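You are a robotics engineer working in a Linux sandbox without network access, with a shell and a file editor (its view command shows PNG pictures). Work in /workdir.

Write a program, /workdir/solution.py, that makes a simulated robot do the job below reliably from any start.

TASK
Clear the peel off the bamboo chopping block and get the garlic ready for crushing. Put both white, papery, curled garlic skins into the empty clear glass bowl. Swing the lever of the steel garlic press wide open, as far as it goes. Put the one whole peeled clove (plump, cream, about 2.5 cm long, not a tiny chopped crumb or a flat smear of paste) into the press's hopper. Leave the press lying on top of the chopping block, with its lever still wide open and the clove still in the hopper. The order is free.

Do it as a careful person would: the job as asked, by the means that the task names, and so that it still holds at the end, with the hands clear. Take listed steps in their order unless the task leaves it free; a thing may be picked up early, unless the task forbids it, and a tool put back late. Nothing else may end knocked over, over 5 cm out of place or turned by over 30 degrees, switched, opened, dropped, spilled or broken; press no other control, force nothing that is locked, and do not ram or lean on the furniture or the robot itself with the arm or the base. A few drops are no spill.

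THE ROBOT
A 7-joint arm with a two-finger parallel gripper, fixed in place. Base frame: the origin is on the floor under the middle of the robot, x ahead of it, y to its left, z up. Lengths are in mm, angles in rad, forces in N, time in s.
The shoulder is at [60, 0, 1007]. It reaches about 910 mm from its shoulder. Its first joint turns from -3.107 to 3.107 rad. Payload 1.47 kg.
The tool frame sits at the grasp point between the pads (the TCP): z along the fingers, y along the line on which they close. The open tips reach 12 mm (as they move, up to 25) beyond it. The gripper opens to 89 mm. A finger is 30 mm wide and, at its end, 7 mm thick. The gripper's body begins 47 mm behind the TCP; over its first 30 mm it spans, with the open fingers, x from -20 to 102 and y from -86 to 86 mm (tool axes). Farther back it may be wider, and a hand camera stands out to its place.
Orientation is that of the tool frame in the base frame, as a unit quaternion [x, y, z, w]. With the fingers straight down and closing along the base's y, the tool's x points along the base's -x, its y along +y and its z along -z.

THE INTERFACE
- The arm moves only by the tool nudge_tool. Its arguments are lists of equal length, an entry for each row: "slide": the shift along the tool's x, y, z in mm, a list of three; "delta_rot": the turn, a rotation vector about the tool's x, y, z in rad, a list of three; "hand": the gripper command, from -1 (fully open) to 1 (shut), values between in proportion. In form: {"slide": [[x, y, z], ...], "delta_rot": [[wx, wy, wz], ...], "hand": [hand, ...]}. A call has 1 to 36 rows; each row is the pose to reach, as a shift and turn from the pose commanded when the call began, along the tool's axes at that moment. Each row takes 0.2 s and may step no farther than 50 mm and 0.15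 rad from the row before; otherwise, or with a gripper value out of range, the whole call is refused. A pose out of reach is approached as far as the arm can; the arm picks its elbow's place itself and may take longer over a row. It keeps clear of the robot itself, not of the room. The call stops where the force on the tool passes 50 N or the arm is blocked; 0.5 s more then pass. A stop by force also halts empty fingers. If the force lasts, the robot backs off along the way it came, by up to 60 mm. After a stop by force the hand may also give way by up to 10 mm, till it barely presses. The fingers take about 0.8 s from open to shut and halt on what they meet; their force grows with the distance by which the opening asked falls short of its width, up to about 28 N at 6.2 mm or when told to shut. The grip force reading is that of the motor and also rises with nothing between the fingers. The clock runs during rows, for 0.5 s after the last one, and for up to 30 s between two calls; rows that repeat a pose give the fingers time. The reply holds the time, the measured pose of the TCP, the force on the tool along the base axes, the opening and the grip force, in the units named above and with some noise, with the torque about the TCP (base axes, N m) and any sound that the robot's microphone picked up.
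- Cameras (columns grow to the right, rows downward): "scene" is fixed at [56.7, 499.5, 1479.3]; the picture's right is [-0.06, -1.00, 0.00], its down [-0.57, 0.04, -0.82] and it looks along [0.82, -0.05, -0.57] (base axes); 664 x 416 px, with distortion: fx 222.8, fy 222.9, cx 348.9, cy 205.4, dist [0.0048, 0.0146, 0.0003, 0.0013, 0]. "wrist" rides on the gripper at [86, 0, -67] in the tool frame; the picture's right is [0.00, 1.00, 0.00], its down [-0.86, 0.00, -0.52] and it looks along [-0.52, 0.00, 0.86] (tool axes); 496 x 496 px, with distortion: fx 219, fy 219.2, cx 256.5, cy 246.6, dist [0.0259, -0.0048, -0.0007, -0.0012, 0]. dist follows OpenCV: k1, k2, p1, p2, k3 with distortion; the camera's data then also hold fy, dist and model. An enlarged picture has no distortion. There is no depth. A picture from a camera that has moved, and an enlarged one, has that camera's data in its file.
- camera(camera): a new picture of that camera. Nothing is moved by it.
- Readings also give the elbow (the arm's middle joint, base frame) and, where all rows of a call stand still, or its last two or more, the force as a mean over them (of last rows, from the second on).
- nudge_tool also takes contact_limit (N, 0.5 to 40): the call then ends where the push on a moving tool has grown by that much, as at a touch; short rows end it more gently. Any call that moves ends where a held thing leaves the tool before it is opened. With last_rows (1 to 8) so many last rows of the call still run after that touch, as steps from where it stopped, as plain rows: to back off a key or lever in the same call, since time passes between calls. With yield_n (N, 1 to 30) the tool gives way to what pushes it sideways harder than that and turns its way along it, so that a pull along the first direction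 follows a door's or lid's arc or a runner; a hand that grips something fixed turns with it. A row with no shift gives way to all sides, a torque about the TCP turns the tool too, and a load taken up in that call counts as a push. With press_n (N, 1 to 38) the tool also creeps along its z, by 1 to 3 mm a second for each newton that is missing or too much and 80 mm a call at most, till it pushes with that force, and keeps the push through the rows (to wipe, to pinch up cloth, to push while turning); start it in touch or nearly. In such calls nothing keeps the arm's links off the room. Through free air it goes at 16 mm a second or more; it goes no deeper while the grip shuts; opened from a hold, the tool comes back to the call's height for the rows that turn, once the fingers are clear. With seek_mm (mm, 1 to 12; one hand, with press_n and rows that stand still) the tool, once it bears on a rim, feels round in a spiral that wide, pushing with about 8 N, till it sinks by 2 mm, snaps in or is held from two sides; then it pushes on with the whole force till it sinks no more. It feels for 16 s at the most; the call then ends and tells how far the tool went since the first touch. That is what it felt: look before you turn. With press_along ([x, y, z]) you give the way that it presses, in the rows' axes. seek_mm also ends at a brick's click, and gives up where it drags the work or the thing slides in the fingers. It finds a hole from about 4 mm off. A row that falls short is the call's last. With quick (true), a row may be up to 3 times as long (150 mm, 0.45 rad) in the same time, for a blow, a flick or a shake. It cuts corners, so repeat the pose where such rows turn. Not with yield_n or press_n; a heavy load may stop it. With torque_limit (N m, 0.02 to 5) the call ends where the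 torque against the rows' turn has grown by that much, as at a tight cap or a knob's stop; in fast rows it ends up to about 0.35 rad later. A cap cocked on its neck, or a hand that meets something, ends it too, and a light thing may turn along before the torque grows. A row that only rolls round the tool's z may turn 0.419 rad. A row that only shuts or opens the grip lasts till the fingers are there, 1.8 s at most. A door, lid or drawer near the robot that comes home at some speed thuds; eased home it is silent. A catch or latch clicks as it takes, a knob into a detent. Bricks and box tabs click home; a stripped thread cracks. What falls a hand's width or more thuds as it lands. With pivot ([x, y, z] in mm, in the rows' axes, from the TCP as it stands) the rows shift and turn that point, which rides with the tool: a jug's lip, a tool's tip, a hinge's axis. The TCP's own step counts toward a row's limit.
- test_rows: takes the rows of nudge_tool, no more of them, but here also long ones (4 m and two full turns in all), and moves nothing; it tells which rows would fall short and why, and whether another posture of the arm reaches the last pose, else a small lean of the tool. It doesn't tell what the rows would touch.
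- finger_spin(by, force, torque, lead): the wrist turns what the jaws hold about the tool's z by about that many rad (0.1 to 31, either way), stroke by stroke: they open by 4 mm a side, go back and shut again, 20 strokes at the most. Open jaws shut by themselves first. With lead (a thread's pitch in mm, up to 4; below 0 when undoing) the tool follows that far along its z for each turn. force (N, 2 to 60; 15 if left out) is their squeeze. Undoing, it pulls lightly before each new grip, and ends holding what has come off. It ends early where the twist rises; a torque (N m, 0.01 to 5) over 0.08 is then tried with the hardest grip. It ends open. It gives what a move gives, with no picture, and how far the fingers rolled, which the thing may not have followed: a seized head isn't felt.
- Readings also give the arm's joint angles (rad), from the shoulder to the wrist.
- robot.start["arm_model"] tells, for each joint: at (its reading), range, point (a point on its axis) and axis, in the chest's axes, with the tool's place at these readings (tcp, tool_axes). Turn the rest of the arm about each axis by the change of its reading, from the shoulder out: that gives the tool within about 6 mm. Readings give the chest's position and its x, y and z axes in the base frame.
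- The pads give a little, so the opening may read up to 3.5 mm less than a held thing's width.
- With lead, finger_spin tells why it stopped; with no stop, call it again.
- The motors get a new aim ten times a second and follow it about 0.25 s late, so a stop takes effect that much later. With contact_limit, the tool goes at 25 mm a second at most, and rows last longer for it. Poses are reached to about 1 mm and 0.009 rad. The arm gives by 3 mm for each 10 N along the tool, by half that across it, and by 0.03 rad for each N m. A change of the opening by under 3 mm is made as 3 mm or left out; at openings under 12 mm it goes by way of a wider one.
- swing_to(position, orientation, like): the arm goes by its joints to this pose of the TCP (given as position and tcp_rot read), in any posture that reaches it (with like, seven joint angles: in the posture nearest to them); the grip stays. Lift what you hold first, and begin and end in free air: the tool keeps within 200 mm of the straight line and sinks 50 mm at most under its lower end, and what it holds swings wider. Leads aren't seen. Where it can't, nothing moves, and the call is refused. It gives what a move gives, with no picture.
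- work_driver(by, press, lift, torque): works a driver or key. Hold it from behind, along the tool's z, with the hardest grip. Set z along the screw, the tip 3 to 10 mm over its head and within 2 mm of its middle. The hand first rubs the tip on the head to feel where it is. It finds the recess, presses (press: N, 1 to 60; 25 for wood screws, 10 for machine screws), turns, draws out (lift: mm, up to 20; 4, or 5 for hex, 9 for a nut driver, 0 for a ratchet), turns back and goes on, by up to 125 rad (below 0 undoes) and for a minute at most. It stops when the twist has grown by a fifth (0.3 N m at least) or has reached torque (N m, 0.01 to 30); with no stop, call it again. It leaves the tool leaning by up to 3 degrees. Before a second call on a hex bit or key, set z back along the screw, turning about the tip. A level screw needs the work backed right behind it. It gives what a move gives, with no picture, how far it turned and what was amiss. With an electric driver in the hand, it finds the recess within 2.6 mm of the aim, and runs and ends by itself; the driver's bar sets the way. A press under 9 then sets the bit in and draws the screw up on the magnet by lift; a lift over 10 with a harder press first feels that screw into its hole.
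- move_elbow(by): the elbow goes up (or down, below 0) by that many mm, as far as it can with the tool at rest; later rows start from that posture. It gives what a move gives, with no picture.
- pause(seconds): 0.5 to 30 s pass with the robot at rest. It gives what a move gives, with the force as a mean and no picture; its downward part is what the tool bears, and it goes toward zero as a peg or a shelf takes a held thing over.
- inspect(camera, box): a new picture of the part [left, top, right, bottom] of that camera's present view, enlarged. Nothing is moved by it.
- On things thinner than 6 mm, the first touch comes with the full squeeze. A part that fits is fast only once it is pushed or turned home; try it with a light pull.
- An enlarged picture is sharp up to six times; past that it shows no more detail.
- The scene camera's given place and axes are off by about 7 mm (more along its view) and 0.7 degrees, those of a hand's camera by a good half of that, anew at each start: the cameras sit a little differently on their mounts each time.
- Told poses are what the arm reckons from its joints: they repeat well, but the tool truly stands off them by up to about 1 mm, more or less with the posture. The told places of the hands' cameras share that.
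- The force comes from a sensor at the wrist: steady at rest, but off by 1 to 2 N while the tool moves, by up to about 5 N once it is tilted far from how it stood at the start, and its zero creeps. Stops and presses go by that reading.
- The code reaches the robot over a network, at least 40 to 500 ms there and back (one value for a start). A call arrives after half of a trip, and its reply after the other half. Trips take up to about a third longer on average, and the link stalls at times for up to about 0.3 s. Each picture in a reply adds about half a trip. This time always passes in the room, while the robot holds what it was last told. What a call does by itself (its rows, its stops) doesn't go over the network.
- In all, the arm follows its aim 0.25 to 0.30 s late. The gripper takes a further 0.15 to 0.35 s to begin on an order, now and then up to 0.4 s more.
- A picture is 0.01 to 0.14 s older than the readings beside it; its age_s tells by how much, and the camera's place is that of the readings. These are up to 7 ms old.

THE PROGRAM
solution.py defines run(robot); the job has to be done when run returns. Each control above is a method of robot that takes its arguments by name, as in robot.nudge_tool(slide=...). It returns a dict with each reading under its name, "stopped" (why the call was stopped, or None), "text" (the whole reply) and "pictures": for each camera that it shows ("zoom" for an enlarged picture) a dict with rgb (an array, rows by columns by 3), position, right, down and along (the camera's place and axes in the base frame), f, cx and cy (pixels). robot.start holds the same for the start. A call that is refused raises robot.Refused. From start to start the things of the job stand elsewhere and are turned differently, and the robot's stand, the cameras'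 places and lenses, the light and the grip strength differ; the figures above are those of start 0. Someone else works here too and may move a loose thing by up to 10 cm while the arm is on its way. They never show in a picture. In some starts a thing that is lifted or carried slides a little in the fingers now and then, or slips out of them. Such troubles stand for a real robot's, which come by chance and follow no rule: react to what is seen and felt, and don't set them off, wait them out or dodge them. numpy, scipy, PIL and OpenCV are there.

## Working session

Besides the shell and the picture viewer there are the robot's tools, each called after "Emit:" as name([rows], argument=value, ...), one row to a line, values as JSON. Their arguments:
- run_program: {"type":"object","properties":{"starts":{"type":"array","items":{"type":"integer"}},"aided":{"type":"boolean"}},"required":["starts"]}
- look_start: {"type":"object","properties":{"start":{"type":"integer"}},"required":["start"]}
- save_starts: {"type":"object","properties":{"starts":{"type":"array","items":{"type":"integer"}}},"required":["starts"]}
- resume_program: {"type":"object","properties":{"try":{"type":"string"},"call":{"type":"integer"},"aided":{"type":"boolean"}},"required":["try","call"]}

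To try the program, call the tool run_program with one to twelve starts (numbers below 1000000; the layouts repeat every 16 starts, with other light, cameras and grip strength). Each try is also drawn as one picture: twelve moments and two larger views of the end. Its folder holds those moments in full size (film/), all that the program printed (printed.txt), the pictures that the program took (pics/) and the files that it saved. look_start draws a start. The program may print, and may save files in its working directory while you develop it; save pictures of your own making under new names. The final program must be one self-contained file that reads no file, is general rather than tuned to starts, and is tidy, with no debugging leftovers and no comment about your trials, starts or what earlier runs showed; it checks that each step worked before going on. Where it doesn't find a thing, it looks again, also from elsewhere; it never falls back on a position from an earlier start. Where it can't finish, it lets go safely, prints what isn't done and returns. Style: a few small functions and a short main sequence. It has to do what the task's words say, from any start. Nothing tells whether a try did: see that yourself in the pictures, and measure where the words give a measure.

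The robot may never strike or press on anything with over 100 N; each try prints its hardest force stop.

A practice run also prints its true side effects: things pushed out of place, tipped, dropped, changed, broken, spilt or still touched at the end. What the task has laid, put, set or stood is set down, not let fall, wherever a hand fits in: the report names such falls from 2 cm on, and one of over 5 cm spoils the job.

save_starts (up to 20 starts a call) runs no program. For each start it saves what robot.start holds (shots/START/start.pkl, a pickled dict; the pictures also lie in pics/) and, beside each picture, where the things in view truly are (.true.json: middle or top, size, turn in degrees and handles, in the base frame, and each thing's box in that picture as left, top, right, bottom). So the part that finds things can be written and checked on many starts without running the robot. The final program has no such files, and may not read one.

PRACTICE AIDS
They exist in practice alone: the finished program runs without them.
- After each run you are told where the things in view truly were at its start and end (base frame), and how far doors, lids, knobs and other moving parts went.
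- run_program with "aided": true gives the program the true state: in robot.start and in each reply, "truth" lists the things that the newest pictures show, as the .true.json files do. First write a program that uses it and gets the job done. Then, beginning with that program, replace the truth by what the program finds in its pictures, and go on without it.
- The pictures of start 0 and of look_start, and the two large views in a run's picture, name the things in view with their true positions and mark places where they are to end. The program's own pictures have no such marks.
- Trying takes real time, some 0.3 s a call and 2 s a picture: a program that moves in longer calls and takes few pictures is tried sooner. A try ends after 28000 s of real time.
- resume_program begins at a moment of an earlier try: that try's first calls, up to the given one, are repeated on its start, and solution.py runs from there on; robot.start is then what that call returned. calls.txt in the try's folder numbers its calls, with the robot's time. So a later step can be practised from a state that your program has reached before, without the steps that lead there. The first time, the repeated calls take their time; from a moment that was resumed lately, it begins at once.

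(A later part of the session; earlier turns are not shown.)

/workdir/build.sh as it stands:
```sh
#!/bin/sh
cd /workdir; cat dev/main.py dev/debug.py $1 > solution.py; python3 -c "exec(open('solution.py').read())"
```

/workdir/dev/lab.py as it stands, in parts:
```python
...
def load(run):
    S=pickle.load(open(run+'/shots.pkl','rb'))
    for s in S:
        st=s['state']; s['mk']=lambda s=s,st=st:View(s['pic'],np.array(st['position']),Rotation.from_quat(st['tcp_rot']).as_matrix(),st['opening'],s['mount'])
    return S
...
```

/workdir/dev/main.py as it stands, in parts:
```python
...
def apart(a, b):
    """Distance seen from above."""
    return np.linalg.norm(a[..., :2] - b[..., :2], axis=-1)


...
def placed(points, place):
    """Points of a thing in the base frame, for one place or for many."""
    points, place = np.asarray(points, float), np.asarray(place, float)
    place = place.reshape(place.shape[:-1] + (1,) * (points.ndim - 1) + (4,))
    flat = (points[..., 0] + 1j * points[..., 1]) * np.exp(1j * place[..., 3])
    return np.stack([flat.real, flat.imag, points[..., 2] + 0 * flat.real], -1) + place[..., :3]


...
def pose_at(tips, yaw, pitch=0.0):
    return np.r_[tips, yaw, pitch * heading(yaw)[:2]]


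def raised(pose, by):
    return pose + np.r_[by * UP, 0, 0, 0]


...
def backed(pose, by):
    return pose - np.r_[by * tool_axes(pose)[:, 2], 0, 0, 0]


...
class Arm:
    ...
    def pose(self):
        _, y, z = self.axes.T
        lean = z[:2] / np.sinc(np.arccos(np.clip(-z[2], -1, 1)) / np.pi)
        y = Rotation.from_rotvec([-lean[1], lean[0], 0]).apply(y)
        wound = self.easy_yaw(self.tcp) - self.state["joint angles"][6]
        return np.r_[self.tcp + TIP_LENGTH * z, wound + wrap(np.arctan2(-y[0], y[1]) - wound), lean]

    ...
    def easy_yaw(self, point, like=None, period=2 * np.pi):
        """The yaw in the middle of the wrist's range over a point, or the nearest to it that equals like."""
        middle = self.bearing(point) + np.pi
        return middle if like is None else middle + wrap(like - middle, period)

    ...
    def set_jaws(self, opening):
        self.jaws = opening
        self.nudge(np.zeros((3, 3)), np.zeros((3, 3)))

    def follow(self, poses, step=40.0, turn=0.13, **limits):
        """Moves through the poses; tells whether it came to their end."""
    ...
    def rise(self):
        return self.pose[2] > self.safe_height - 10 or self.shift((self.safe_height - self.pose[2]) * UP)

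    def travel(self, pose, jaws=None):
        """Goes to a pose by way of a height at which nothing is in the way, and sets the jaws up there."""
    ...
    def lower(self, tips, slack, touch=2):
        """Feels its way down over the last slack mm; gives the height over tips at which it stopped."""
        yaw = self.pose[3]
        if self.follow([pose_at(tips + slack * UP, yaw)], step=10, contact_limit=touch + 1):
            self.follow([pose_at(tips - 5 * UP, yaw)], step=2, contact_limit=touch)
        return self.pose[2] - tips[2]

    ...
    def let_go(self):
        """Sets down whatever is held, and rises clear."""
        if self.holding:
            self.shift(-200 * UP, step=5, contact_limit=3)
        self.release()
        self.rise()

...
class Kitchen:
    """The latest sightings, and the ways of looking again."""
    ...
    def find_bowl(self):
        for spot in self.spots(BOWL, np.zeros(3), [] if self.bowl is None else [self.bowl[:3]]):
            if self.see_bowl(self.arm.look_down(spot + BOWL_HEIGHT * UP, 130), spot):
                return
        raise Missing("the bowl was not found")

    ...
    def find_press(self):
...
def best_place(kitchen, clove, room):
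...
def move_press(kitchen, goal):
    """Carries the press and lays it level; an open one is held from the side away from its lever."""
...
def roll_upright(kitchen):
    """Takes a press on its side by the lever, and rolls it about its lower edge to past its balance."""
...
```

View /workdir/runs/029_start28/film.png

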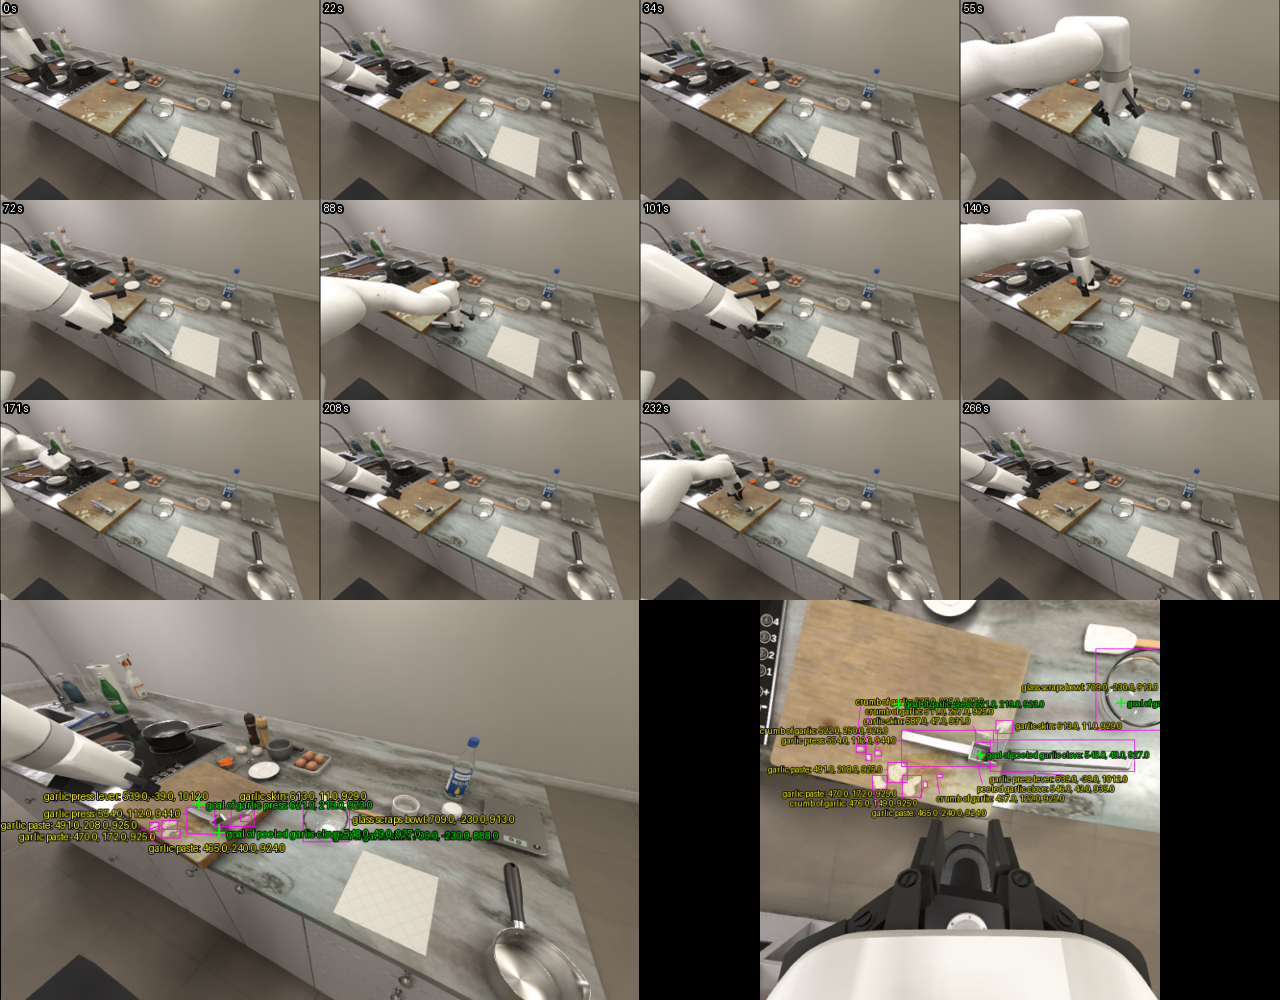

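```bash
cd /workdir; for f in runs/0*/log.txt; do awk -v f=${f:5:14} '/^\[/{last=$3} /held thing left|slid/{print f,last,$0}' $f; done | cut -c1-150 | sed 's/the held thing left the tool; the commande//'; grep -c "move_press" runs/0*/log.txt | awk -F: '{s+=$2} END{print s}'; grep -n "" runs/029_start28/calls.txt | sed -n '36,38p'; python3 - <<'E'
import pickle
S=pickle.load(open('/workdir/runs/029_start28/shots.pkl','rb'))
print([ (s['tag'],s['state']['text'][:300]) for s in S[10:12]])
E
```

```text
008_start1/log     STOP row 2: the held thing left the tool;  [-2.6 -1.5 -8.4]
010_start11/lo 13.0]    STOP row 3: the held thing left the tool;  [-1.   0.2 -9.2]
010_start11/lo 13.0]    STOP row 3: the held thing left the tool;  [-1.   0.3 -9.9]
010_start11/lo 13.0]    STOP row 3: the held thing left the tool;  [ -2.4  -0.4 -15. ]
011_start2/log     STOP row 2: the held thing left the tool;  [-3.   0.4 -8.4]
011_start3/log     STOP row 2: the held thing left the tool;  [-0.7  1.2 -5. ]
011_start3/log     STOP row 2: the held thing left the tool;  [-0.2 -0.1 -1.8]
011_start6/log     STOP row 2: the held thing left the tool;  [-3.3  1.2 -6.7]
011_start6/log     STOP row 2: the held thing left the tool;  [-4.  -0.4 -9.3]
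011_start6/log -22.0],    STOP row 6: the held thing left the tool;  [-0.1 -0.1  0.3]
012_start2/log     STOP row 2: the held thing left the tool;  [ -4.7   2.5 -14.3]
012_start2/log     STOP row 2: the held thing left the tool;  [ -2.9   1.2 -11.9]
013_start0/log     STOP row 3: the held thing left the tool;  [ 0.4 -0.4 -3.8]
013_start0/log     STOP row 3: the held thing left the tool;  [-0.   0.7 -9.1]
013_start0/log     STOP row 3: the held thing left the tool;  [-0.3  0.  -3.3]
013_start0/log     STOP row 3: the held thing left the tool;  [ 0.2 -0.7 -5.3]
013_start0/log     STOP row 3: the held thing left the tool;  [ -0.   -0.8 -12.1]
013_start0/log     STOP row 3: the held thing left the tool;  [ 0.   0.1 -3.1]
013_start0/log     STOP row 3: the held thing left the tool;  [ 0.6 -1.6 -2.6]
013_start0/log     STOP row 1: the held thing left the tool;  [ -0.1  -0.1 -21.8]
013_start6/log     STOP row 3: the held thing left the tool;  [-0.9 -0.4 -3.9]
014_start10/lo     STOP row 1: the held thing left the tool;  [ -0.3  -0.5 -31.9]
015_start0/log      self.state = self.robot.nudge_tool(slide=np.array(slides).tolist(), delta_rot=np.array(turns).tolist(),
015_start0/log                                         hand=[float(1 - 2 * self.jaws / FULL_OPEN)] * len(slides), **limits)
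015_start3/log      self.state = self.robot.nudge_tool(slide=np.array(slides).tolist(), delta_rot=np.array(turns).tolist(),
015_start3/log                                         hand=[float(1 - 2 * self.jaws / FULL_OPEN)] * len(slides), **limits)
018_start16/lo drag_closer       STOP row 4:  [727. 214. 955.] 13.1 2.0
020_start16/lo lay_in_bowl       STOP row 3:  [694. 179. 968.] 12.0 3.7
020_start17/lo lay_in_bowl       STOP row 5:  [615. -28. 942.] 16.6 0.1
020_start20/lo take       STOP row 3:  [577. 122. 948.] 20.5 2.3
021_start27/lo move_press       STOP row 5:  [ 473. -301.  965.] 0.0 22.4
022_start113/l lay_in_bowl       STOP row 4:  [584. 365. 977.] 12.4 0.0
022_start131/l lay_in_bowl       STOP row 9:  [606.  32. 979.] 12.4 0.1
022_start131/l lay_in_bowl       STOP row 2:  [674. 280. 960.] 16.7 0.0
022_start131/l straddle       STOP row 3:  [676. 278. 953.] 15.2 1.5
022_start131/l lay_in_bowl       STOP row 2:  [676. 279. 968.] 11.5 0.1
022_start419/l swing_lever       STOP row 7:  [ 550.  299. 1048.] 0.0 16.0
024_start131/l lay_in_bowl       STOP row 4:  [670. 210. 978.] 14.3 0.0
024_start23/lo straddle       STOP row 1:  [558. 305. 949.] 14.9 3.3
024_start26/lo lay_in_bowl       STOP row 6:  [604.  56. 979.] 12.3 0.1
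025_start1000/ lay_in_bowl       STOP row 3:  [741. 165. 968.] 12.5 0.1
025_start1002/ move_press       STOP row 6:  [ 413. -161.  988.] 0.0 19.3
025_start1006/ move_press       STOP row 5:  [ 462. -412.  972.] 0.0 20.2
025_start1007/ lay_in_bowl       STOP row 13: the held thing left the tool; the command [549. 119. 979.] 13.7 0.1
025_start1007/ lay_in_bowl       STOP row 4:  [572. -66. 950.] 13.7 0.1
025_start1008/ lay_in_bowl       STOP row 5:  [696. -83. 935.] 15.6 0.1
025_start1011/ lay_in_bowl       STOP row 9:  [ 616. -129.  920.] 10.5 0.1
029_start28/lo move_press       STOP row 6:  [ 475. -340.  988.] 0.0 20.9
132
36:36 62.9 s nudge_tool
37:37 64.6 s nudge_tool
38:38 66.5 s nudge_tool
[('still_there', 'time_s: 57.3\nposition: [475.7, -340.0, 980.6]\ntcp_rot: [-0.549, 0.836, 0.001, -0.001]\nft_force: [0.0, 0.4, -0.1]\nft_torque: [-0.08, 0.0, 0.01]\nopening: 51.9\ngripper_force: 0.1\njoint angles: [-0.627, 0.218, -0.066, 1.731, 0.016, 1.194, 1.283]\nelbow: [151.0, -70.2, 1282.0]\njoints allow a turn about th'), ('find_press', 'time_s: 71.4\nposition: [380.5, -244.2, 1166.1]\ntcp_rot: [0.913, -0.31, 0.249, 0.085]\nft_force: [0.3, 0.1, 0.0]\nft_torque: [-0.01, 0.03, -0.01]\nopening: 14.7\ngripper_force: 0.1\njoint angles: [-0.639, -0.639, -0.007, 2.241, -0.014, 1.007, 0.016]\nelbow: [-47.1, 79.1, 1274.2]\njoints allow a turn about t')]
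```

```bash
cd /workdir; cat > tmp/x2.py <<'E'
def _run(robot):
    arm=Arm(robot); k=Kitchen(arm); k.find_press()
    for n in range(12):
        press=k.press; s=31
        if k.lie.side: print('on side'); break
        yaw=arm.easy_yaw(press,press[3],np.pi); grip=pose_at(placed([s,0,6],press),yaw)
        if arm.pose[2]>grip[2]+60: arm.travel(backed(grip,70),52)
        arm.follow([grip],step=10,contact_limit=5); arm.set_jaws(0); a=dict(arm.state)
        ok=arm.follow([raised(grip,77)],step=15,turn=0.1); b=dict(arm.state)
        if not arm.holding:
            print(n,'SLIP',a['opening'],a['gripper_force'],b['text'][:0]); arm.let_go(); k.find_press(); continue
        p=robot.pause(seconds=1)
        arm.lower(grip[:3],10,touch=4); arm.set_jaws(52); q=robot.pause(seconds=0.5)
        print(n,a['opening'],a['gripper_force'],b['opening'],b['gripper_force'],'F',np.subtract(p['ft_force'],q['ft_force']).round(2),'M',np.subtract(p['ft_torque'],q['ft_torque']).round(3))
    arm.rise()
E
./build.sh tmp/x2.py
```

```text
(no output)
```

Emit:
run_program(starts=[28,27], aided=true)

```text
start 28: the program ran to its end; ended at 91 s after 49 calls; force stops 0; side effects: garlic press lever was not taken as far as it goes; picture: runs/030_start28/film.png
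truly, at the start (base frame, mm): garlic skin middle [628.0, -33.0, 929.0], turned 144.0 degrees; glass scraps bowl middle [709.0, -230.0, 913.0], turned -114.0 degrees; garlic skin middle [578.0, -1.0, 931.0], turned -89.0 degrees; garlic press lever middle [497.0, -294.0, 916.0], turned to -0.0 degrees (shut 0.0, open 140.0); peeled garlic clove middle [617.0, 174.0, 930.0], turned -90.0 degrees; garlic press hopper top [474.0, -347.0, 885.0], turned 67.0 degrees; garlic press middle [499.0, -289.0, 901.0], turned 67.0 degrees; chopping block top top [618.0, 174.0, 923.0], turned -90.0 degrees; garlic paste middle [472.0, 113.0, 925.0]; garlic paste middle [489.0, 151.0, 925.0]; garlic paste middle [460.0, 181.0, 924.0]; crumb of garlic middle [516.0, 198.0, 926.0], turned -90.0 degrees; crumb of garlic middle [504.0, 214.0, 925.0], turned -90.0 degrees; crumb of garlic middle [515.0, 233.0, 927.0], turned -90.0 degrees; bamboo chopping block middle [618.0, 174.0, 901.0], turned -90.0 degrees
truly, at the end (base frame, mm): garlic skin middle [628.0, -33.0, 929.0], turned 144.0 degrees; glass scraps bowl middle [709.0, -230.0, 913.0], turned -114.0 degrees; garlic skin middle [578.0, -1.0, 931.0], turned -89.0 degrees; garlic press lever middle [555.0, -316.0, 895.0], turned to 0.0 degrees (shut 0.0, open 140.0); garlic press hopper top [505.0, -359.0, 898.0], turned 70.0 degrees; garlic press middle [542.0, -306.0, 895.0], turned 70.0 degrees; crumb of garlic middle [502.0, 68.0, 925.0], turned -90.0 degrees; crumb of garlic middle [478.0, 93.0, 925.0], turned -90.0 degrees; kitchen paper sheet middle [590.0, -480.0, 880.0], its own corners [[479.0, -376.0, 880.0], [491.0, -595.0, 880.0], [700.0, -584.0, 880.0], [689.0, -365.0, 880.0]], 100% lying open; garlic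 paste middle [472.0, 113.0, 925.0]
truly, parts that move: garlic press lever turns from 0 (shut) to 140 (open) degrees: -0 at the start, -0 to -0 on the way, 0 at the end; top utensil unit drawer slides from 0 (shut) to 475 (open) mm: 0 at the start, 0 to 0 on the way, 0 at the end; second utensil unit drawer slides from 0 (shut) to 475 (open) mm: 0 at the start, 0 to 0 on the way, 0 at the end
end 91s, 6 pictures, elbow (1268.9, 171.1) q [0.9 0.7 0.2 2.3 0.4 1.8 1.8] swings 7 29s

start 27: the program ran to its end; ended at 125 s after 60 calls; force stops 0; side effects: garlic press lever was not taken as far as it goes; garlic press was let fall 5 cm into its place; picture: runs/030_start27/film.png
truly, at the start (base frame, mm): garlic skin middle [563.0, 246.0, 929.0], turned 161.0 degrees; glass scraps bowl middle [652.0, -240.0, 913.0], turned -124.0 degrees; garlic skin middle [479.0, 128.0, 931.0], turned -49.0 degrees; garlic press lever middle [461.0, -351.0, 916.0], turned to -0.0 degrees (shut 0.0, open 140.0); peeled garlic clove middle [567.0, 174.0, 930.0], turned -90.0 degrees; garlic press hopper top [474.0, -295.0, 885.0], turned -103.0 degrees; garlic press middle [460.0, -356.0, 901.0], turned -103.0 degrees; chopping block top top [568.0, 174.0, 923.0], turned -90.0 degrees
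truly, at the end (base frame, mm): garlic skin middle [563.0, 246.0, 929.0], turned 161.0 degrees; glass scraps bowl middle [652.0, -240.0, 913.0], turned -124.0 degrees; garlic skin middle [479.0, 128.0, 931.0], turned -49.0 degrees; garlic press lever middle [518.0, -374.0, 895.0], turned to 0.1 degrees (shut 0.0, open 140.0); peeled garlic clove middle [567.0, 174.0, 930.0], turned -90.0 degrees; garlic press hopper top [508.0, -309.0, 898.0], turned -110.0 degrees; garlic press middle [502.0, -374.0, 895.0], turned -110.0 degrees; chopping block top top [568.0, 174.0, 923.0], turned -90.0 degrees; kitchen paper sheet middle [535.0, -479.0, 880.0], its own corners [[424.0, -375.0, 880.0], [436.0, -594.0, 880.0], [645.0, -583.0, 880.0], [633.0, -363.0, 880.0]], 100% lying open; crumb of garlic middle [452.0, 68.0, 925.0], turned -90.0 degrees; crumb of garlic middle [428.0, 93.0, 925.0], turned -90.0 degrees; garlic paste middle [422.0, 113.0, 925.0]
truly, parts that move: garlic press lever turns from 0 (shut) to 140 (open) degrees: -0 at the start, -0 to 0.1 on the way, 0.1 at the end; top utensil unit drawer slides from 0 (shut) to 475 (open) mm: 0 at the start, 0 to 0 on the way, 0 at the end; second utensil unit drawer slides from 0 (shut) to 475 (open) mm: 0 at the start, 0 to 0 on the way, 0 at the end
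end 125s, 7 pictures, elbow (1265.1, -59.0) q [0.9 0.7 0.2 2.3 0.4 1.8 1.8] swings 8 44s
```

```bash
cd /workdir; for r in 28 27; do echo == $r; grep -v "   lower" runs/030_start$r/log.txt | cut -c1-150; done
```

```text
== 28
block [616.75 174.5  922.66  -0.  ] score 0.47 mount [ 1.056  0.031 -7.733 -0.001 -0.003  0.001] [[618.0, 174.0, 923.0]]
   press [ 463.61 -367.97  879.66    1.16] 0.6 0.39 lie 0 0 lever 0 loaded False err [1.3 1.9] -0.4deg true lever -0.0 tilt 0
0 34.1 27.7 34.1 28.0 F [ 0.1  0.1 -1.8] M [-0.1   0.07  0.  ]
1 34.1 28.2 34.1 28.1 F [-0.3  0.4 -2.2] M [-0.15  0.   -0.01]
2 34.1 27.9 34.1 27.3 F [-0.4  0.1 -2.3] M [-0.11 -0.01 -0.01]
      STOP row 6: the held thing left the tool; the commande [ 476. -340.  988.] 0.0 22.4
3 SLIP 34.1 27.5 
      ~garlic press now (542.0, -306.0, 895.0) [(70.0, 90)]
   press [ 492.48 -379.84  879.66    1.21] 0.58 0.45 lie 1 0 lever 0 loaded False err [ 0.9 35.8] -0.5deg true lever 0.0 tilt 90
on side
end 91s, 6 pictures, elbow (1268.9, 171.1) q [0.9 0.7 0.2 2.3 0.4 1.8 1.8] swings 7 29s
== 27
block [568.   174.25 923.38  -0.  ] score 0.47 mount [-0.224  2.8    4.13  -0.    -0.001 -0.003] [[568.0, 174.0, 923.0]]
   press [ 479.05 -270.95  880.38    4.49] 0.61 0.41 lie 0 0 lever 0 loaded False err [0.9 0.5] 0.5deg true lever -0.0 tilt 0
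0 34.0 27.9 34.0 27.5 F [ 0.   0.1 -2.1] M [ 0.07 -0.03  0.  ]
1 34.0 28.1 34.0 27.4 F [ 0.2 -0.1 -2.1] M [0.11 0.01 0.  ]
2 34.0 27.7 34.0 28.1 F [ 0.  -0.1 -2.1] M [ 0.12 -0.02  0.  ]
3 34.0 27.7 34.0 27.8 F [ 0.   0.1 -2. ] M [ 0.1  -0.02 -0.01]
      STOP row 6: the held thing left the tool; the commande [ 472. -301.  988.] 23.6 0.2
4 SLIP 34.0 27.4 
      ~garlic press now (502.0, -374.0, 895.0) [(-110.0, 90)]
   press [ 512.35 -285.16  880.38    4.37] 0.6 0.46 lie -1 0 lever 0 loaded False err [  1.3 -35.1] 0.5deg true lever 0.1 tilt 90
on side
end 125s, 7 pictures, elbow (1265.1, -59.0) q [0.9 0.7 0.2 2.3 0.4 1.8 1.8] swings 8 44s
```

Emit:
run_program(starts=[1,3], aided=true)

```text
start 1: the program ran to its end; ended at 213 s after 116 calls; force stops 0; side effects: garlic press lever was not taken as far as it goes; picture: runs/031_start1/film.png
truly, at the start (base frame, mm): garlic skin middle [523.0, 136.0, 929.0], turned 40.0 degrees; glass scraps bowl middle [603.0, -27.0, 913.0], turned 114.0 degrees; garlic skin middle [583.0, 365.0, 931.0], turned 172.0 degrees; garlic press lever middle [518.0, -187.0, 916.0], turned to -0.0 degrees (shut 0.0, open 140.0); peeled garlic clove middle [518.0, 324.0, 930.0], turned -90.0 degrees; garlic press hopper top [461.0, -195.0, 885.0], turned 8.0 degrees; garlic press middle [523.0, -187.0, 901.0], turned 8.0 degrees; chopping block top top [518.0, 324.0, 923.0], turned -90.0 degrees; kitchen paper sheet middle [490.0, -330.0, 880.0], its own corners [[379.0, -226.0, 880.0], [391.0, -445.0, 880.0], [601.0, -434.0, 880.0], [589.0, -215.0, 880.0]], 100% lying open
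truly, at the end (base frame, mm): garlic skin middle [523.0, 136.0, 929.0], turned 40.0 degrees; glass scraps bowl middle [603.0, -27.0, 913.0], turned 114.0 degrees; garlic skin middle [583.0, 365.0, 931.0], turned 172.0 degrees; garlic press lever middle [525.0, -187.0, 916.0], turned to -0.0 degrees (shut 0.0, open 140.0); peeled garlic clove middle [518.0, 324.0, 930.0], turned -90.0 degrees; garlic press hopper top [468.0, -195.0, 885.0], turned 8.0 degrees; garlic press middle [531.0, -186.0, 901.0], turned 8.0 degrees; chopping block top top [518.0, 324.0, 923.0], turned -90.0 degrees; kitchen paper sheet middle [490.0, -330.0, 880.0], its own corners [[379.0, -226.0, 880.0], [391.0, -445.0, 880.0], [601.0, -434.0, 880.0], [589.0, -215.0, 880.0]], 100% lying open; silicone spatula middle [745.0, -120.0, 886.0], turned 91.0 degrees; ramekin middle [810.0, -285.0, 903.0], turned -90.0 degrees
truly, parts that move: garlic press lever turns from 0 (shut) to 140 (open) degrees: -0 at the start, -0 to -0 on the way, -0 at the end; dial turns from 0 (shut) to 355 (open) degrees: 0 at the start, 0 to 0 on the way, 0 at the end; second utensil unit drawer slides from 0 (shut) to 475 (open) mm: 0 at the start, 0 to 0 on the way, 0 at the end
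end 213s, 6 pictures, elbow (1236.1, -120.1) q [0.9 0.9 0.2 2.4 0.4 1.8 1.8] swings 6 25s

start 3: the program ran to its end; ended at 217 s after 114 calls; force stops 0; side effects: garlic press lever was not taken as far as it goes; picture: runs/031_start3/film.png
truly, at the start (base frame, mm): garlic skin middle [674.0, 280.0, 929.0], turned 65.0 degrees; glass scraps bowl middle [627.0, -132.0, 913.0], turned 85.0 degrees; garlic skin middle [560.0, 233.0, 931.0], turned -16.0 degrees; garlic press lever middle [441.0, -182.0, 916.0], turned to -0.0 degrees (shut 0.0, open 140.0); peeled garlic clove middle [517.0, 224.0, 930.0], turned -90.0 degrees; garlic press hopper top [498.0, -186.0, 885.0], turned 176.0 degrees; garlic press middle [435.0, -182.0, 901.0], turned 176.0 degrees; chopping block top top [518.0, 224.0, 923.0], turned -90.0 degrees; kitchen paper sheet middle [490.0, -430.0, 880.0], its own corners [[379.0, -326.0, 880.0], [391.0, -545.0, 880.0], [601.0, -534.0, 880.0], [589.0, -315.0, 880.0]], 100% lying open
truly, at the end (base frame, mm): garlic skin middle [674.0, 280.0, 929.0], turned 65.0 degrees; glass scraps bowl middle [627.0, -132.0, 913.0], turned 85.0 degrees; garlic skin middle [560.0, 233.0, 931.0], turned -16.0 degrees; garlic press lever middle [449.0, -181.0, 916.0], turned to -0.0 degrees (shut 0.0, open 140.0); peeled garlic clove middle [517.0, 224.0, 930.0], turned -90.0 degrees; garlic press hopper top [506.0, -184.0, 885.0], turned 176.0 degrees; garlic press middle [443.0, -180.0, 901.0], turned 176.0 degrees; chopping block top top [518.0, 224.0, 923.0], turned -90.0 degrees; silicone spatula middle [745.0, -220.0, 886.0], turned 91.0 degrees; kitchen paper sheet middle [490.0, -430.0, 880.0], its own corners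 [[379.0, -326.0, 880.0], [391.0, -545.0, 880.0], [601.0, -534.0, 880.0], [589.0, -315.0, 880.0]], 100% lying open; crumb of garlic middle [378.0, 143.0, 925.0], turned -90.0 degrees; garlic paste middle [372.0, 163.0, 925.0]
truly, parts that move: garlic press lever turns from 0 (shut) to 140 (open) degrees: -0 at the start, -0 to -0 on the way, -0 at the end; top utensil unit drawer slides from 0 (shut) to 475 (open) mm: 0 at the start, 0 to 0 on the way, 0 at the end
end 217s, 5 pictures, elbow (1225.0, -131.0) q [0.9 0.9 0.3 2.4 0.4 1.8 1.8] swings 5 21s
```

```bash
cd /workdir; for r in 1 3; do echo == $r; grep -v "   lower" runs/031_start$r/log.txt | cut -c1-100; done
```

```text
== 1
block [518.25 322.25 923.7   -0.  ] score 0.51 mount [ 1.696 -5.04  -3.68  -0.003  0.     0.007] [[5
      REFUSED swing_to it found no way there; nothing moved
   press [ 436.74 -198.62  880.7     0.14] 0.56 0.32 lie 0 0 lever 0 loaded False err [0.8 0.3] 0.0d
0 33.9 27.4 33.9 27.8 F [ 0.3  0.2 -2.1] M [-0.04  0.15  0.  ]
1 33.9 28.1 33.9 28.2 F [ 0.4 -0.2 -2.3] M [ 0.02  0.18 -0.01]
2 33.9 27.2 33.9 27.6 F [ 0.   0.  -2.2] M [ 0.    0.12 -0.02]
3 33.9 27.9 33.9 27.2 F [-0.3  0.1 -2. ] M [-0.03  0.06 -0.01]
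4 33.9 28.1 33.9 27.2 F [-0.3  0.  -2.1] M [-0.02  0.06 -0.01]
5 33.9 27.4 33.9 27.6 F [ 0.6 -0.3 -2. ] M [0.03 0.21 0.  ]
      STOP row 5: the held thing left the tool; the commande [ 467. -194.  966.] 0.0 22.8
6 SLIP 33.9 27.8 
      REFUSED swing_to it found no way there; nothing moved
      ~garlic press now (529.0, -186.0, 901.0) [(8.0, 0)]
   press [ 442.75 -198.16  880.7     0.14] 0.57 0.32 lie 0 0 lever 0 loaded False err [0.9 0.7] 0.0d
7 33.9 27.3 33.9 27.9 F [ 0.   0.1 -2.2] M [-0.03  0.1  -0.01]
8 33.9 28.1 33.9 28.3 F [ 0.4 -0.1 -2. ] M [0.01 0.17 0.  ]
9 33.9 28.0 33.9 28.1 F [ 0.   0.1 -2. ] M [-0.05  0.11  0.  ]
10 33.9 27.9 33.9 28.5 F [ 0.5  0.4 -1.6] M [-0.08  0.18  0.  ]
11 33.9 27.9 33.9 27.6 F [ 0.1  0.1 -2.1] M [-0.04  0.12  0.  ]
end 213s, 6 pictures, elbow (1236.1, -120.1) q [0.9 0.9 0.2 2.4 0.4 1.8 1.8] swings 6 25s
== 3
block [518.25 224.25 923.54   0.  ] score 0.43 mount [-1.312 -1.806  2.131  0.004 -0.003 -0.003] [[5
      REFUSED swing_to it found no way there; nothing moved
   press [ 523.61 -184.88  880.54    3.08] 0.53 0.26 lie 0 0 lever 0 loaded False err [-0.4 -2.9] 0.
0 33.9 28.0 33.9 27.9 F [ 0.1  0.1 -2.1] M [-0.03 -0.1   0.  ]
1 33.9 28.0 33.9 27.7 F [ 0.1  0.  -2. ] M [-0.03 -0.08  0.  ]
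2 33.9 27.9 33.9 28.0 F [-0.3 -0.2 -2.1] M [ 0.03 -0.14  0.  ]
3 33.9 27.8 33.9 27.9 F [ 0.3  0.  -2.2] M [-0.01 -0.06 -0.01]
4 33.9 27.3 33.9 28.2 F [-0.4 -0.3 -2. ] M [ 0.04 -0.14 -0.01]
5 33.9 27.6 33.9 28.3 F [-0.1  0.  -2.1] M [ 0.   -0.12  0.  ]
6 33.9 27.9 33.9 28.0 F [ 0.2  0.4 -1.9] M [-0.06 -0.06 -0.02]
7 33.9 27.4 33.9 27.4 F [ 0.   0.  -2.2] M [ 0.   -0.09 -0.01]
8 33.9 28.2 33.9 27.6 F [-0.1  0.1 -2. ] M [-0.02 -0.12 -0.01]
9 33.9 27.5 33.9 28.0 F [ 0.3  0.  -2.3] M [ 0.01 -0.04 -0.02]
10 33.9 27.5 33.9 27.9 F [ 0.  -0.3 -2.4] M [ 0.03 -0.1  -0.01]
11 33.9 28.0 33.9 28.1 F [ 0.   0.  -2.1] M [ 0.   -0.08  0.  ]
end 217s, 5 pictures, elbow (1225.0, -131.0) q [0.9 0.9 0.3 2.4 0.4 1.8 1.8] swings 5 21s
```

```bash
cd /workdir; cat > tmp/x2.py <<'E'
def _run(robot):
    arm=Arm(robot); k=Kitchen(arm); k.find_bowl(); k.find_press()
    k.bits=[SimpleNamespace(place=np.r_[k.block[:2]+(150,200),0,0],size=np.ones(2),score=5)]; k.search=lambda kind:k.bits
    for n in range(48):
        while k.lie.side:
            goal=best_place(k,k.bits[0],room_to_roll)
            try:
                if apart(goal,k.press)>20: move_press(k,goal)
                else: roll_upright(k)
            except Setback as e: print(e); arm.let_go()
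            k.find_press()
        if n%12==11: k.find_press()
        press=k.press; s=(31,70)[n%2]
        yaw=arm.easy_yaw(press,press[3],np.pi); grip=pose_at(placed([s,0,6],press),yaw)
        if arm.pose[2]>grip[2]+60: arm.travel(backed(grip,70),52)
        arm.follow([grip],step=10); arm.set_jaws(0); a=dict(arm.state)
        ok=arm.follow([raised(grip,77)],step=15,turn=0.1); b=dict(arm.state)
        if not arm.holding:
            print('T',n,s,'SLIP',a['opening'],a['gripper_force'],[l for l in b['text'].split('\n') if 'sound' in l or 'stop' in l]); arm.let_go(); k.find_press(); continue
        arm.follow([raised(grip,8),grip],step=10); arm.set_jaws(52)
        print('T',n,s,'ok',a['opening'],b['opening'],b['ft_torque'])
    arm.rise()
E
./build.sh tmp/x2.py
```

```text
(no output)
```

Emit:
run_program(starts=[28,27,1], aided=true)

```text
start 28: the program ran to its end; ended at 605 s after 312 calls; force stops 0; side effects: garlic press lever was not taken as far as it goes; garlic press was let fall 4 cm into its place; picture: runs/032_start28/film.png
truly, at the start (base frame, mm): garlic skin middle [628.0, -33.0, 929.0], turned 144.0 degrees; glass scraps bowl middle [709.0, -230.0, 913.0], turned -114.0 degrees; garlic skin middle [578.0, -1.0, 931.0], turned -89.0 degrees; garlic press lever middle [497.0, -294.0, 916.0], turned to -0.0 degrees (shut 0.0, open 140.0); peeled garlic clove middle [617.0, 174.0, 930.0], turned -90.0 degrees; garlic press hopper top [474.0, -347.0, 885.0], turned 67.0 degrees; garlic press middle [499.0, -289.0, 901.0], turned 67.0 degrees; chopping block top top [618.0, 174.0, 923.0], turned -90.0 degrees; garlic paste middle [472.0, 113.0, 925.0]; garlic paste middle [489.0, 151.0, 925.0]; garlic paste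 middle [460.0, 181.0, 924.0]; crumb of garlic middle [516.0, 198.0, 926.0], turned -90.0 degrees; crumb of garlic middle [504.0, 214.0, 925.0], turned -90.0 degrees; crumb of garlic middle [515.0, 233.0, 927.0], turned -90.0 degrees; bamboo chopping block middle [618.0, 174.0, 901.0], turned -90.0 degrees
truly, at the end (base frame, mm): garlic skin middle [628.0, -33.0, 929.0], turned 144.0 degrees; glass scraps bowl middle [709.0, -230.0, 913.0], turned -114.0 degrees; garlic skin middle [578.0, -1.0, 931.0], turned -89.0 degrees; garlic press lever middle [495.0, -293.0, 916.0], turned to -0.0 degrees (shut 0.0, open 140.0); peeled garlic clove middle [617.0, 174.0, 930.0], turned -90.0 degrees; garlic press hopper top [469.0, -345.0, 885.0], turned 63.0 degrees; garlic press middle [498.0, -288.0, 901.0], turned 63.0 degrees; chopping block top top [618.0, 174.0, 923.0], turned -90.0 degrees; kitchen paper sheet middle [590.0, -480.0, 880.0], its own corners [[479.0, -376.0, 880.0], [491.0, -595.0, 880.0], [700.0, -584.0, 880.0], [689.0, -365.0, 880.0]], 100% lying open
truly, parts that move: garlic press lever turns from 0 (shut) to 140 (open) degrees: -0 at the start, -0 to -0 on the way, -0 at the end; top utensil unit drawer slides from 0 (shut) to 475 (open) mm: 0 at the start, 0 to 0 on the way, 0 at the end; second utensil unit drawer slides from 0 (shut) to 475 (open) mm: 0 at the start, 0 to 0 on the way, 0 at the end
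end 605s, 16 pictures, elbow (1265.9, 174.9) q [0.9 0.7 0.3 2.3 0.4 1.8 1.8] swings 26 111s

start 27: the program ran to its end; ended at 579 s after 295 calls; force stops 0; side effects: garlic press lever was not taken as far as it goes; picture: runs/032_start27/film.png
truly, at the start (base frame, mm): garlic skin middle [563.0, 246.0, 929.0], turned 161.0 degrees; glass scraps bowl middle [652.0, -240.0, 913.0], turned -124.0 degrees; garlic skin middle [479.0, 128.0, 931.0], turned -49.0 degrees; garlic press lever middle [461.0, -351.0, 916.0], turned to -0.0 degrees (shut 0.0, open 140.0); peeled garlic clove middle [567.0, 174.0, 930.0], turned -90.0 degrees; garlic press hopper top [474.0, -295.0, 885.0], turned -103.0 degrees; garlic press middle [460.0, -356.0, 901.0], turned -103.0 degrees; chopping block top top [568.0, 174.0, 923.0], turned -90.0 degrees
truly, at the end (base frame, mm): garlic skin middle [563.0, 246.0, 929.0], turned 161.0 degrees; glass scraps bowl middle [652.0, -240.0, 913.0], turned -124.0 degrees; garlic skin middle [479.0, 128.0, 931.0], turned -49.0 degrees; garlic press lever middle [472.0, -378.0, 916.0], turned to -0.0 degrees (shut 0.0, open 140.0); peeled garlic clove middle [567.0, 174.0, 930.0], turned -90.0 degrees; garlic press hopper top [487.0, -322.0, 885.0], turned -106.0 degrees; garlic press middle [470.0, -383.0, 901.0], turned -106.0 degrees; chopping block top top [568.0, 174.0, 923.0], turned -90.0 degrees; kitchen paper sheet middle [530.0, -482.0, 880.0], its own corners [[416.0, -381.0, 880.0], [435.0, -601.0, 880.0], [644.0, -583.0, 880.0], [626.0, -364.0, 880.0]], 100% lying open; silicone spatula middle [795.0, -270.0, 886.0], turned 91.0 degrees
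truly, parts that move: garlic press lever turns from 0 (shut) to 140 (open) degrees: -0 at the start, -0 to -0 on the way, -0 at the end; top utensil unit drawer slides from 0 (shut) to 475 (open) mm: 0 at the start, 0 to 0 on the way, 0 at the end; second utensil unit drawer slides from 0 (shut) to 475 (open) mm: 0 at the start, 0 to 0 on the way, 0 at the end
end 579s, 12 pictures, elbow (1253.9, 186.0) q [0.9 0.7 0.2 2.3 0.4 1.8 1.8] swings 19 81s

start 1: the program ran to its end; ended at 546 s after 300 calls; force stops 0; side effects: garlic press lever was not taken as far as it goes; picture: runs/032_start1/film.png
truly, at the start (base frame, mm): garlic skin middle [523.0, 136.0, 929.0], turned 40.0 degrees; glass scraps bowl middle [603.0, -27.0, 913.0], turned 114.0 degrees; garlic skin middle [583.0, 365.0, 931.0], turned 172.0 degrees; garlic press lever middle [518.0, -187.0, 916.0], turned to -0.0 degrees (shut 0.0, open 140.0); peeled garlic clove middle [518.0, 324.0, 930.0], turned -90.0 degrees; garlic press hopper top [461.0, -195.0, 885.0], turned 8.0 degrees; garlic press middle [523.0, -187.0, 901.0], turned 8.0 degrees; chopping block top top [518.0, 324.0, 923.0], turned -90.0 degrees; kitchen paper sheet middle [490.0, -330.0, 880.0], its own corners [[379.0, -226.0, 880.0], [391.0, -445.0, 880.0], [601.0, -434.0, 880.0], [589.0, -215.0, 880.0]], 100% lying open
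truly, at the end (base frame, mm): garlic skin middle [523.0, 136.0, 929.0], turned 40.0 degrees; glass scraps bowl middle [603.0, -27.0, 913.0], turned 114.0 degrees; garlic skin middle [583.0, 365.0, 931.0], turned 172.0 degrees; garlic press lever middle [540.0, -193.0, 916.0], turned to -0.0 degrees (shut 0.0, open 140.0); peeled garlic clove middle [518.0, 324.0, 930.0], turned -90.0 degrees; garlic press hopper top [485.0, -209.0, 885.0], turned 16.0 degrees; garlic press middle [545.0, -192.0, 901.0], turned 16.0 degrees; chopping block top top [518.0, 324.0, 923.0], turned -90.0 degrees; kitchen paper sheet middle [491.0, -338.0, 880.0], its own corners [[382.0, -232.0, 880.0], [390.0, -452.0, 880.0], [599.0, -444.0, 880.0], [592.0, -224.0, 880.0]], 100% lying open; silicone spatula middle [745.0, -120.0, 886.0], turned 91.0 degrees; ramekin middle [810.0, -285.0, 903.0], turned -90.0 degrees
truly, parts that move: garlic press lever turns from 0 (shut) to 140 (open) degrees: -0 at the start, -0 to -0 on the way, -0 at the end; dial turns from 0 (shut) to 355 (open) degrees: 0 at the start, 0 to 0 on the way, 0 at the end; second utensil unit drawer slides from 0 (shut) to 475 (open) mm: 0 at the start, 0 to 0 on the way, 0 at the end
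end 546s, 13 pictures, elbow (1235.9, -122.8) q [0.9 0.9 0.3 2.4 0.4 1.8 1.8] swings 14 66s
```

```bash
cd /workdir; for r in 28 27 1; do echo == $r; grep "^T" runs/032_start$r/log.txt | awk '{print $3,$4}' | sort | uniq -c; grep -E "SLIP|STOP|Error" runs/032_start$r/log.txt | cut -c1-260; grep "^T" runs/032_start$r/log.txt | head -4; done
```

```text
== 28
      4 31 SLIP
     20 31 ok
      2 70 SLIP
     22 70 ok
      STOP row 5: the held thing left the tool; the commande [ 476. -340.  968.] 0.0 22.5
T 0 31 SLIP 34.1 27.7 ['stopped in row 5: the held thing left the tool; the commanded pose is now the measured one']
      STOP row 5: the held thing left the tool; the commande [ 476. -340.  975.] 0.0 17.0
T 6 31 SLIP 34.1 27.5 ['stopped in row 5: the held thing left the tool; the commanded pose is now the measured one']
      STOP row 6: the held thing left the tool; the commande [ 492. -304.  988.] 0.0 22.7
T 21 70 SLIP 20.9 28.2 ['stopped in row 6: the held thing left the tool; the commanded pose is now the measured one']
      STOP row 5: the held thing left the tool; the commande [ 482. -340.  974.] 0.0 22.9
T 22 31 SLIP 34.1 28.0 ['stopped in row 5: the held thing left the tool; the commanded pose is now the measured one']
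      STOP row 6: the held thing left the tool; the commande [ 501. -305.  989.] 0.0 22.7
T 29 70 SLIP 21.1 27.8 ['stopped in row 6: the held thing left the tool; the commanded pose is now the measured one']
      STOP row 5: the held thing left the tool; the commande [ 469. -336.  974.] 0.0 20.0
T 40 31 SLIP 34.1 27.5 ['stopped in row 5: the held thing left the tool; the commanded pose is now the measured one']
T 0 31 SLIP 34.1 27.7 ['stopped in row 5: the held thing left the tool; the commanded pose is now the measured one']
T 1 70 ok 20.9 20.9 [-0.07, -0.01, 0.0]
T 2 31 ok 34.1 34.1 [-0.15, 0.08, 0.0]
T 3 70 ok 21.1 21.1 [-0.08, 0.02, 0.0]
== 27
     24 31 ok
      2 70 SLIP
     22 70 ok
      STOP row 6: the held thing left the tool; the commande [ 463. -339.  974.] 0.0 21.0
T 1 70 SLIP 20.7 27.8 ['stopped in row 6: the held thing left the tool; the commanded pose is now the measured one']
      STOP row 6: the held thing left the tool; the commande [ 465. -354.  988.] 0.0 20.6
T 45 70 SLIP 20.7 27.9 ['stopped in row 6: the held thing left the tool; the commanded pose is now the measured one']
T 0 31 ok 34.0 34.0 [0.12, -0.07, -0.01]
T 1 70 SLIP 20.7 27.8 ['stopped in row 6: the held thing left the tool; the commanded pose is now the measured one']
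T 2 31 ok 34.0 34.0 [0.08, -0.04, -0.01]
T 3 70 ok 20.7 20.7 [-0.01, -0.04, 0.0]
== 1
      2 31 SLIP
     22 31 ok
      1 70 SLIP
     23 70 ok
      STOP row 6: the held thing left the tool; the commande [ 467. -194.  978.] 0.0 22.4
T 6 31 SLIP 33.9 27.7 ['stopped in row 6: the held thing left the tool; the commanded pose is now the measured one']
      STOP row 6: the held thing left the tool; the commande [ 484. -191.  985.] 16.8 1.8
T 38 31 SLIP 33.9 27.9 ['stopped in row 6: the held thing left the tool; the commanded pose is now the measured one']
      STOP row 6: the held thing left the tool; the commande [ 527. -180.  989.] 0.0 22.9
T 45 70 SLIP 20.9 28.0 ['stopped in row 6: the held thing left the tool; the commanded pose is now the measured one']
T 0 31 ok 33.9 33.9 [0.04, 0.08, -0.01]
T 1 70 ok 20.9 20.9 [0.01, 0.02, -0.02]
T 2 31 ok 33.9 33.9 [0.01, 0.14, -0.01]
T 3 70 ok 20.9 20.9 [0.03, 0.02, -0.02]
```

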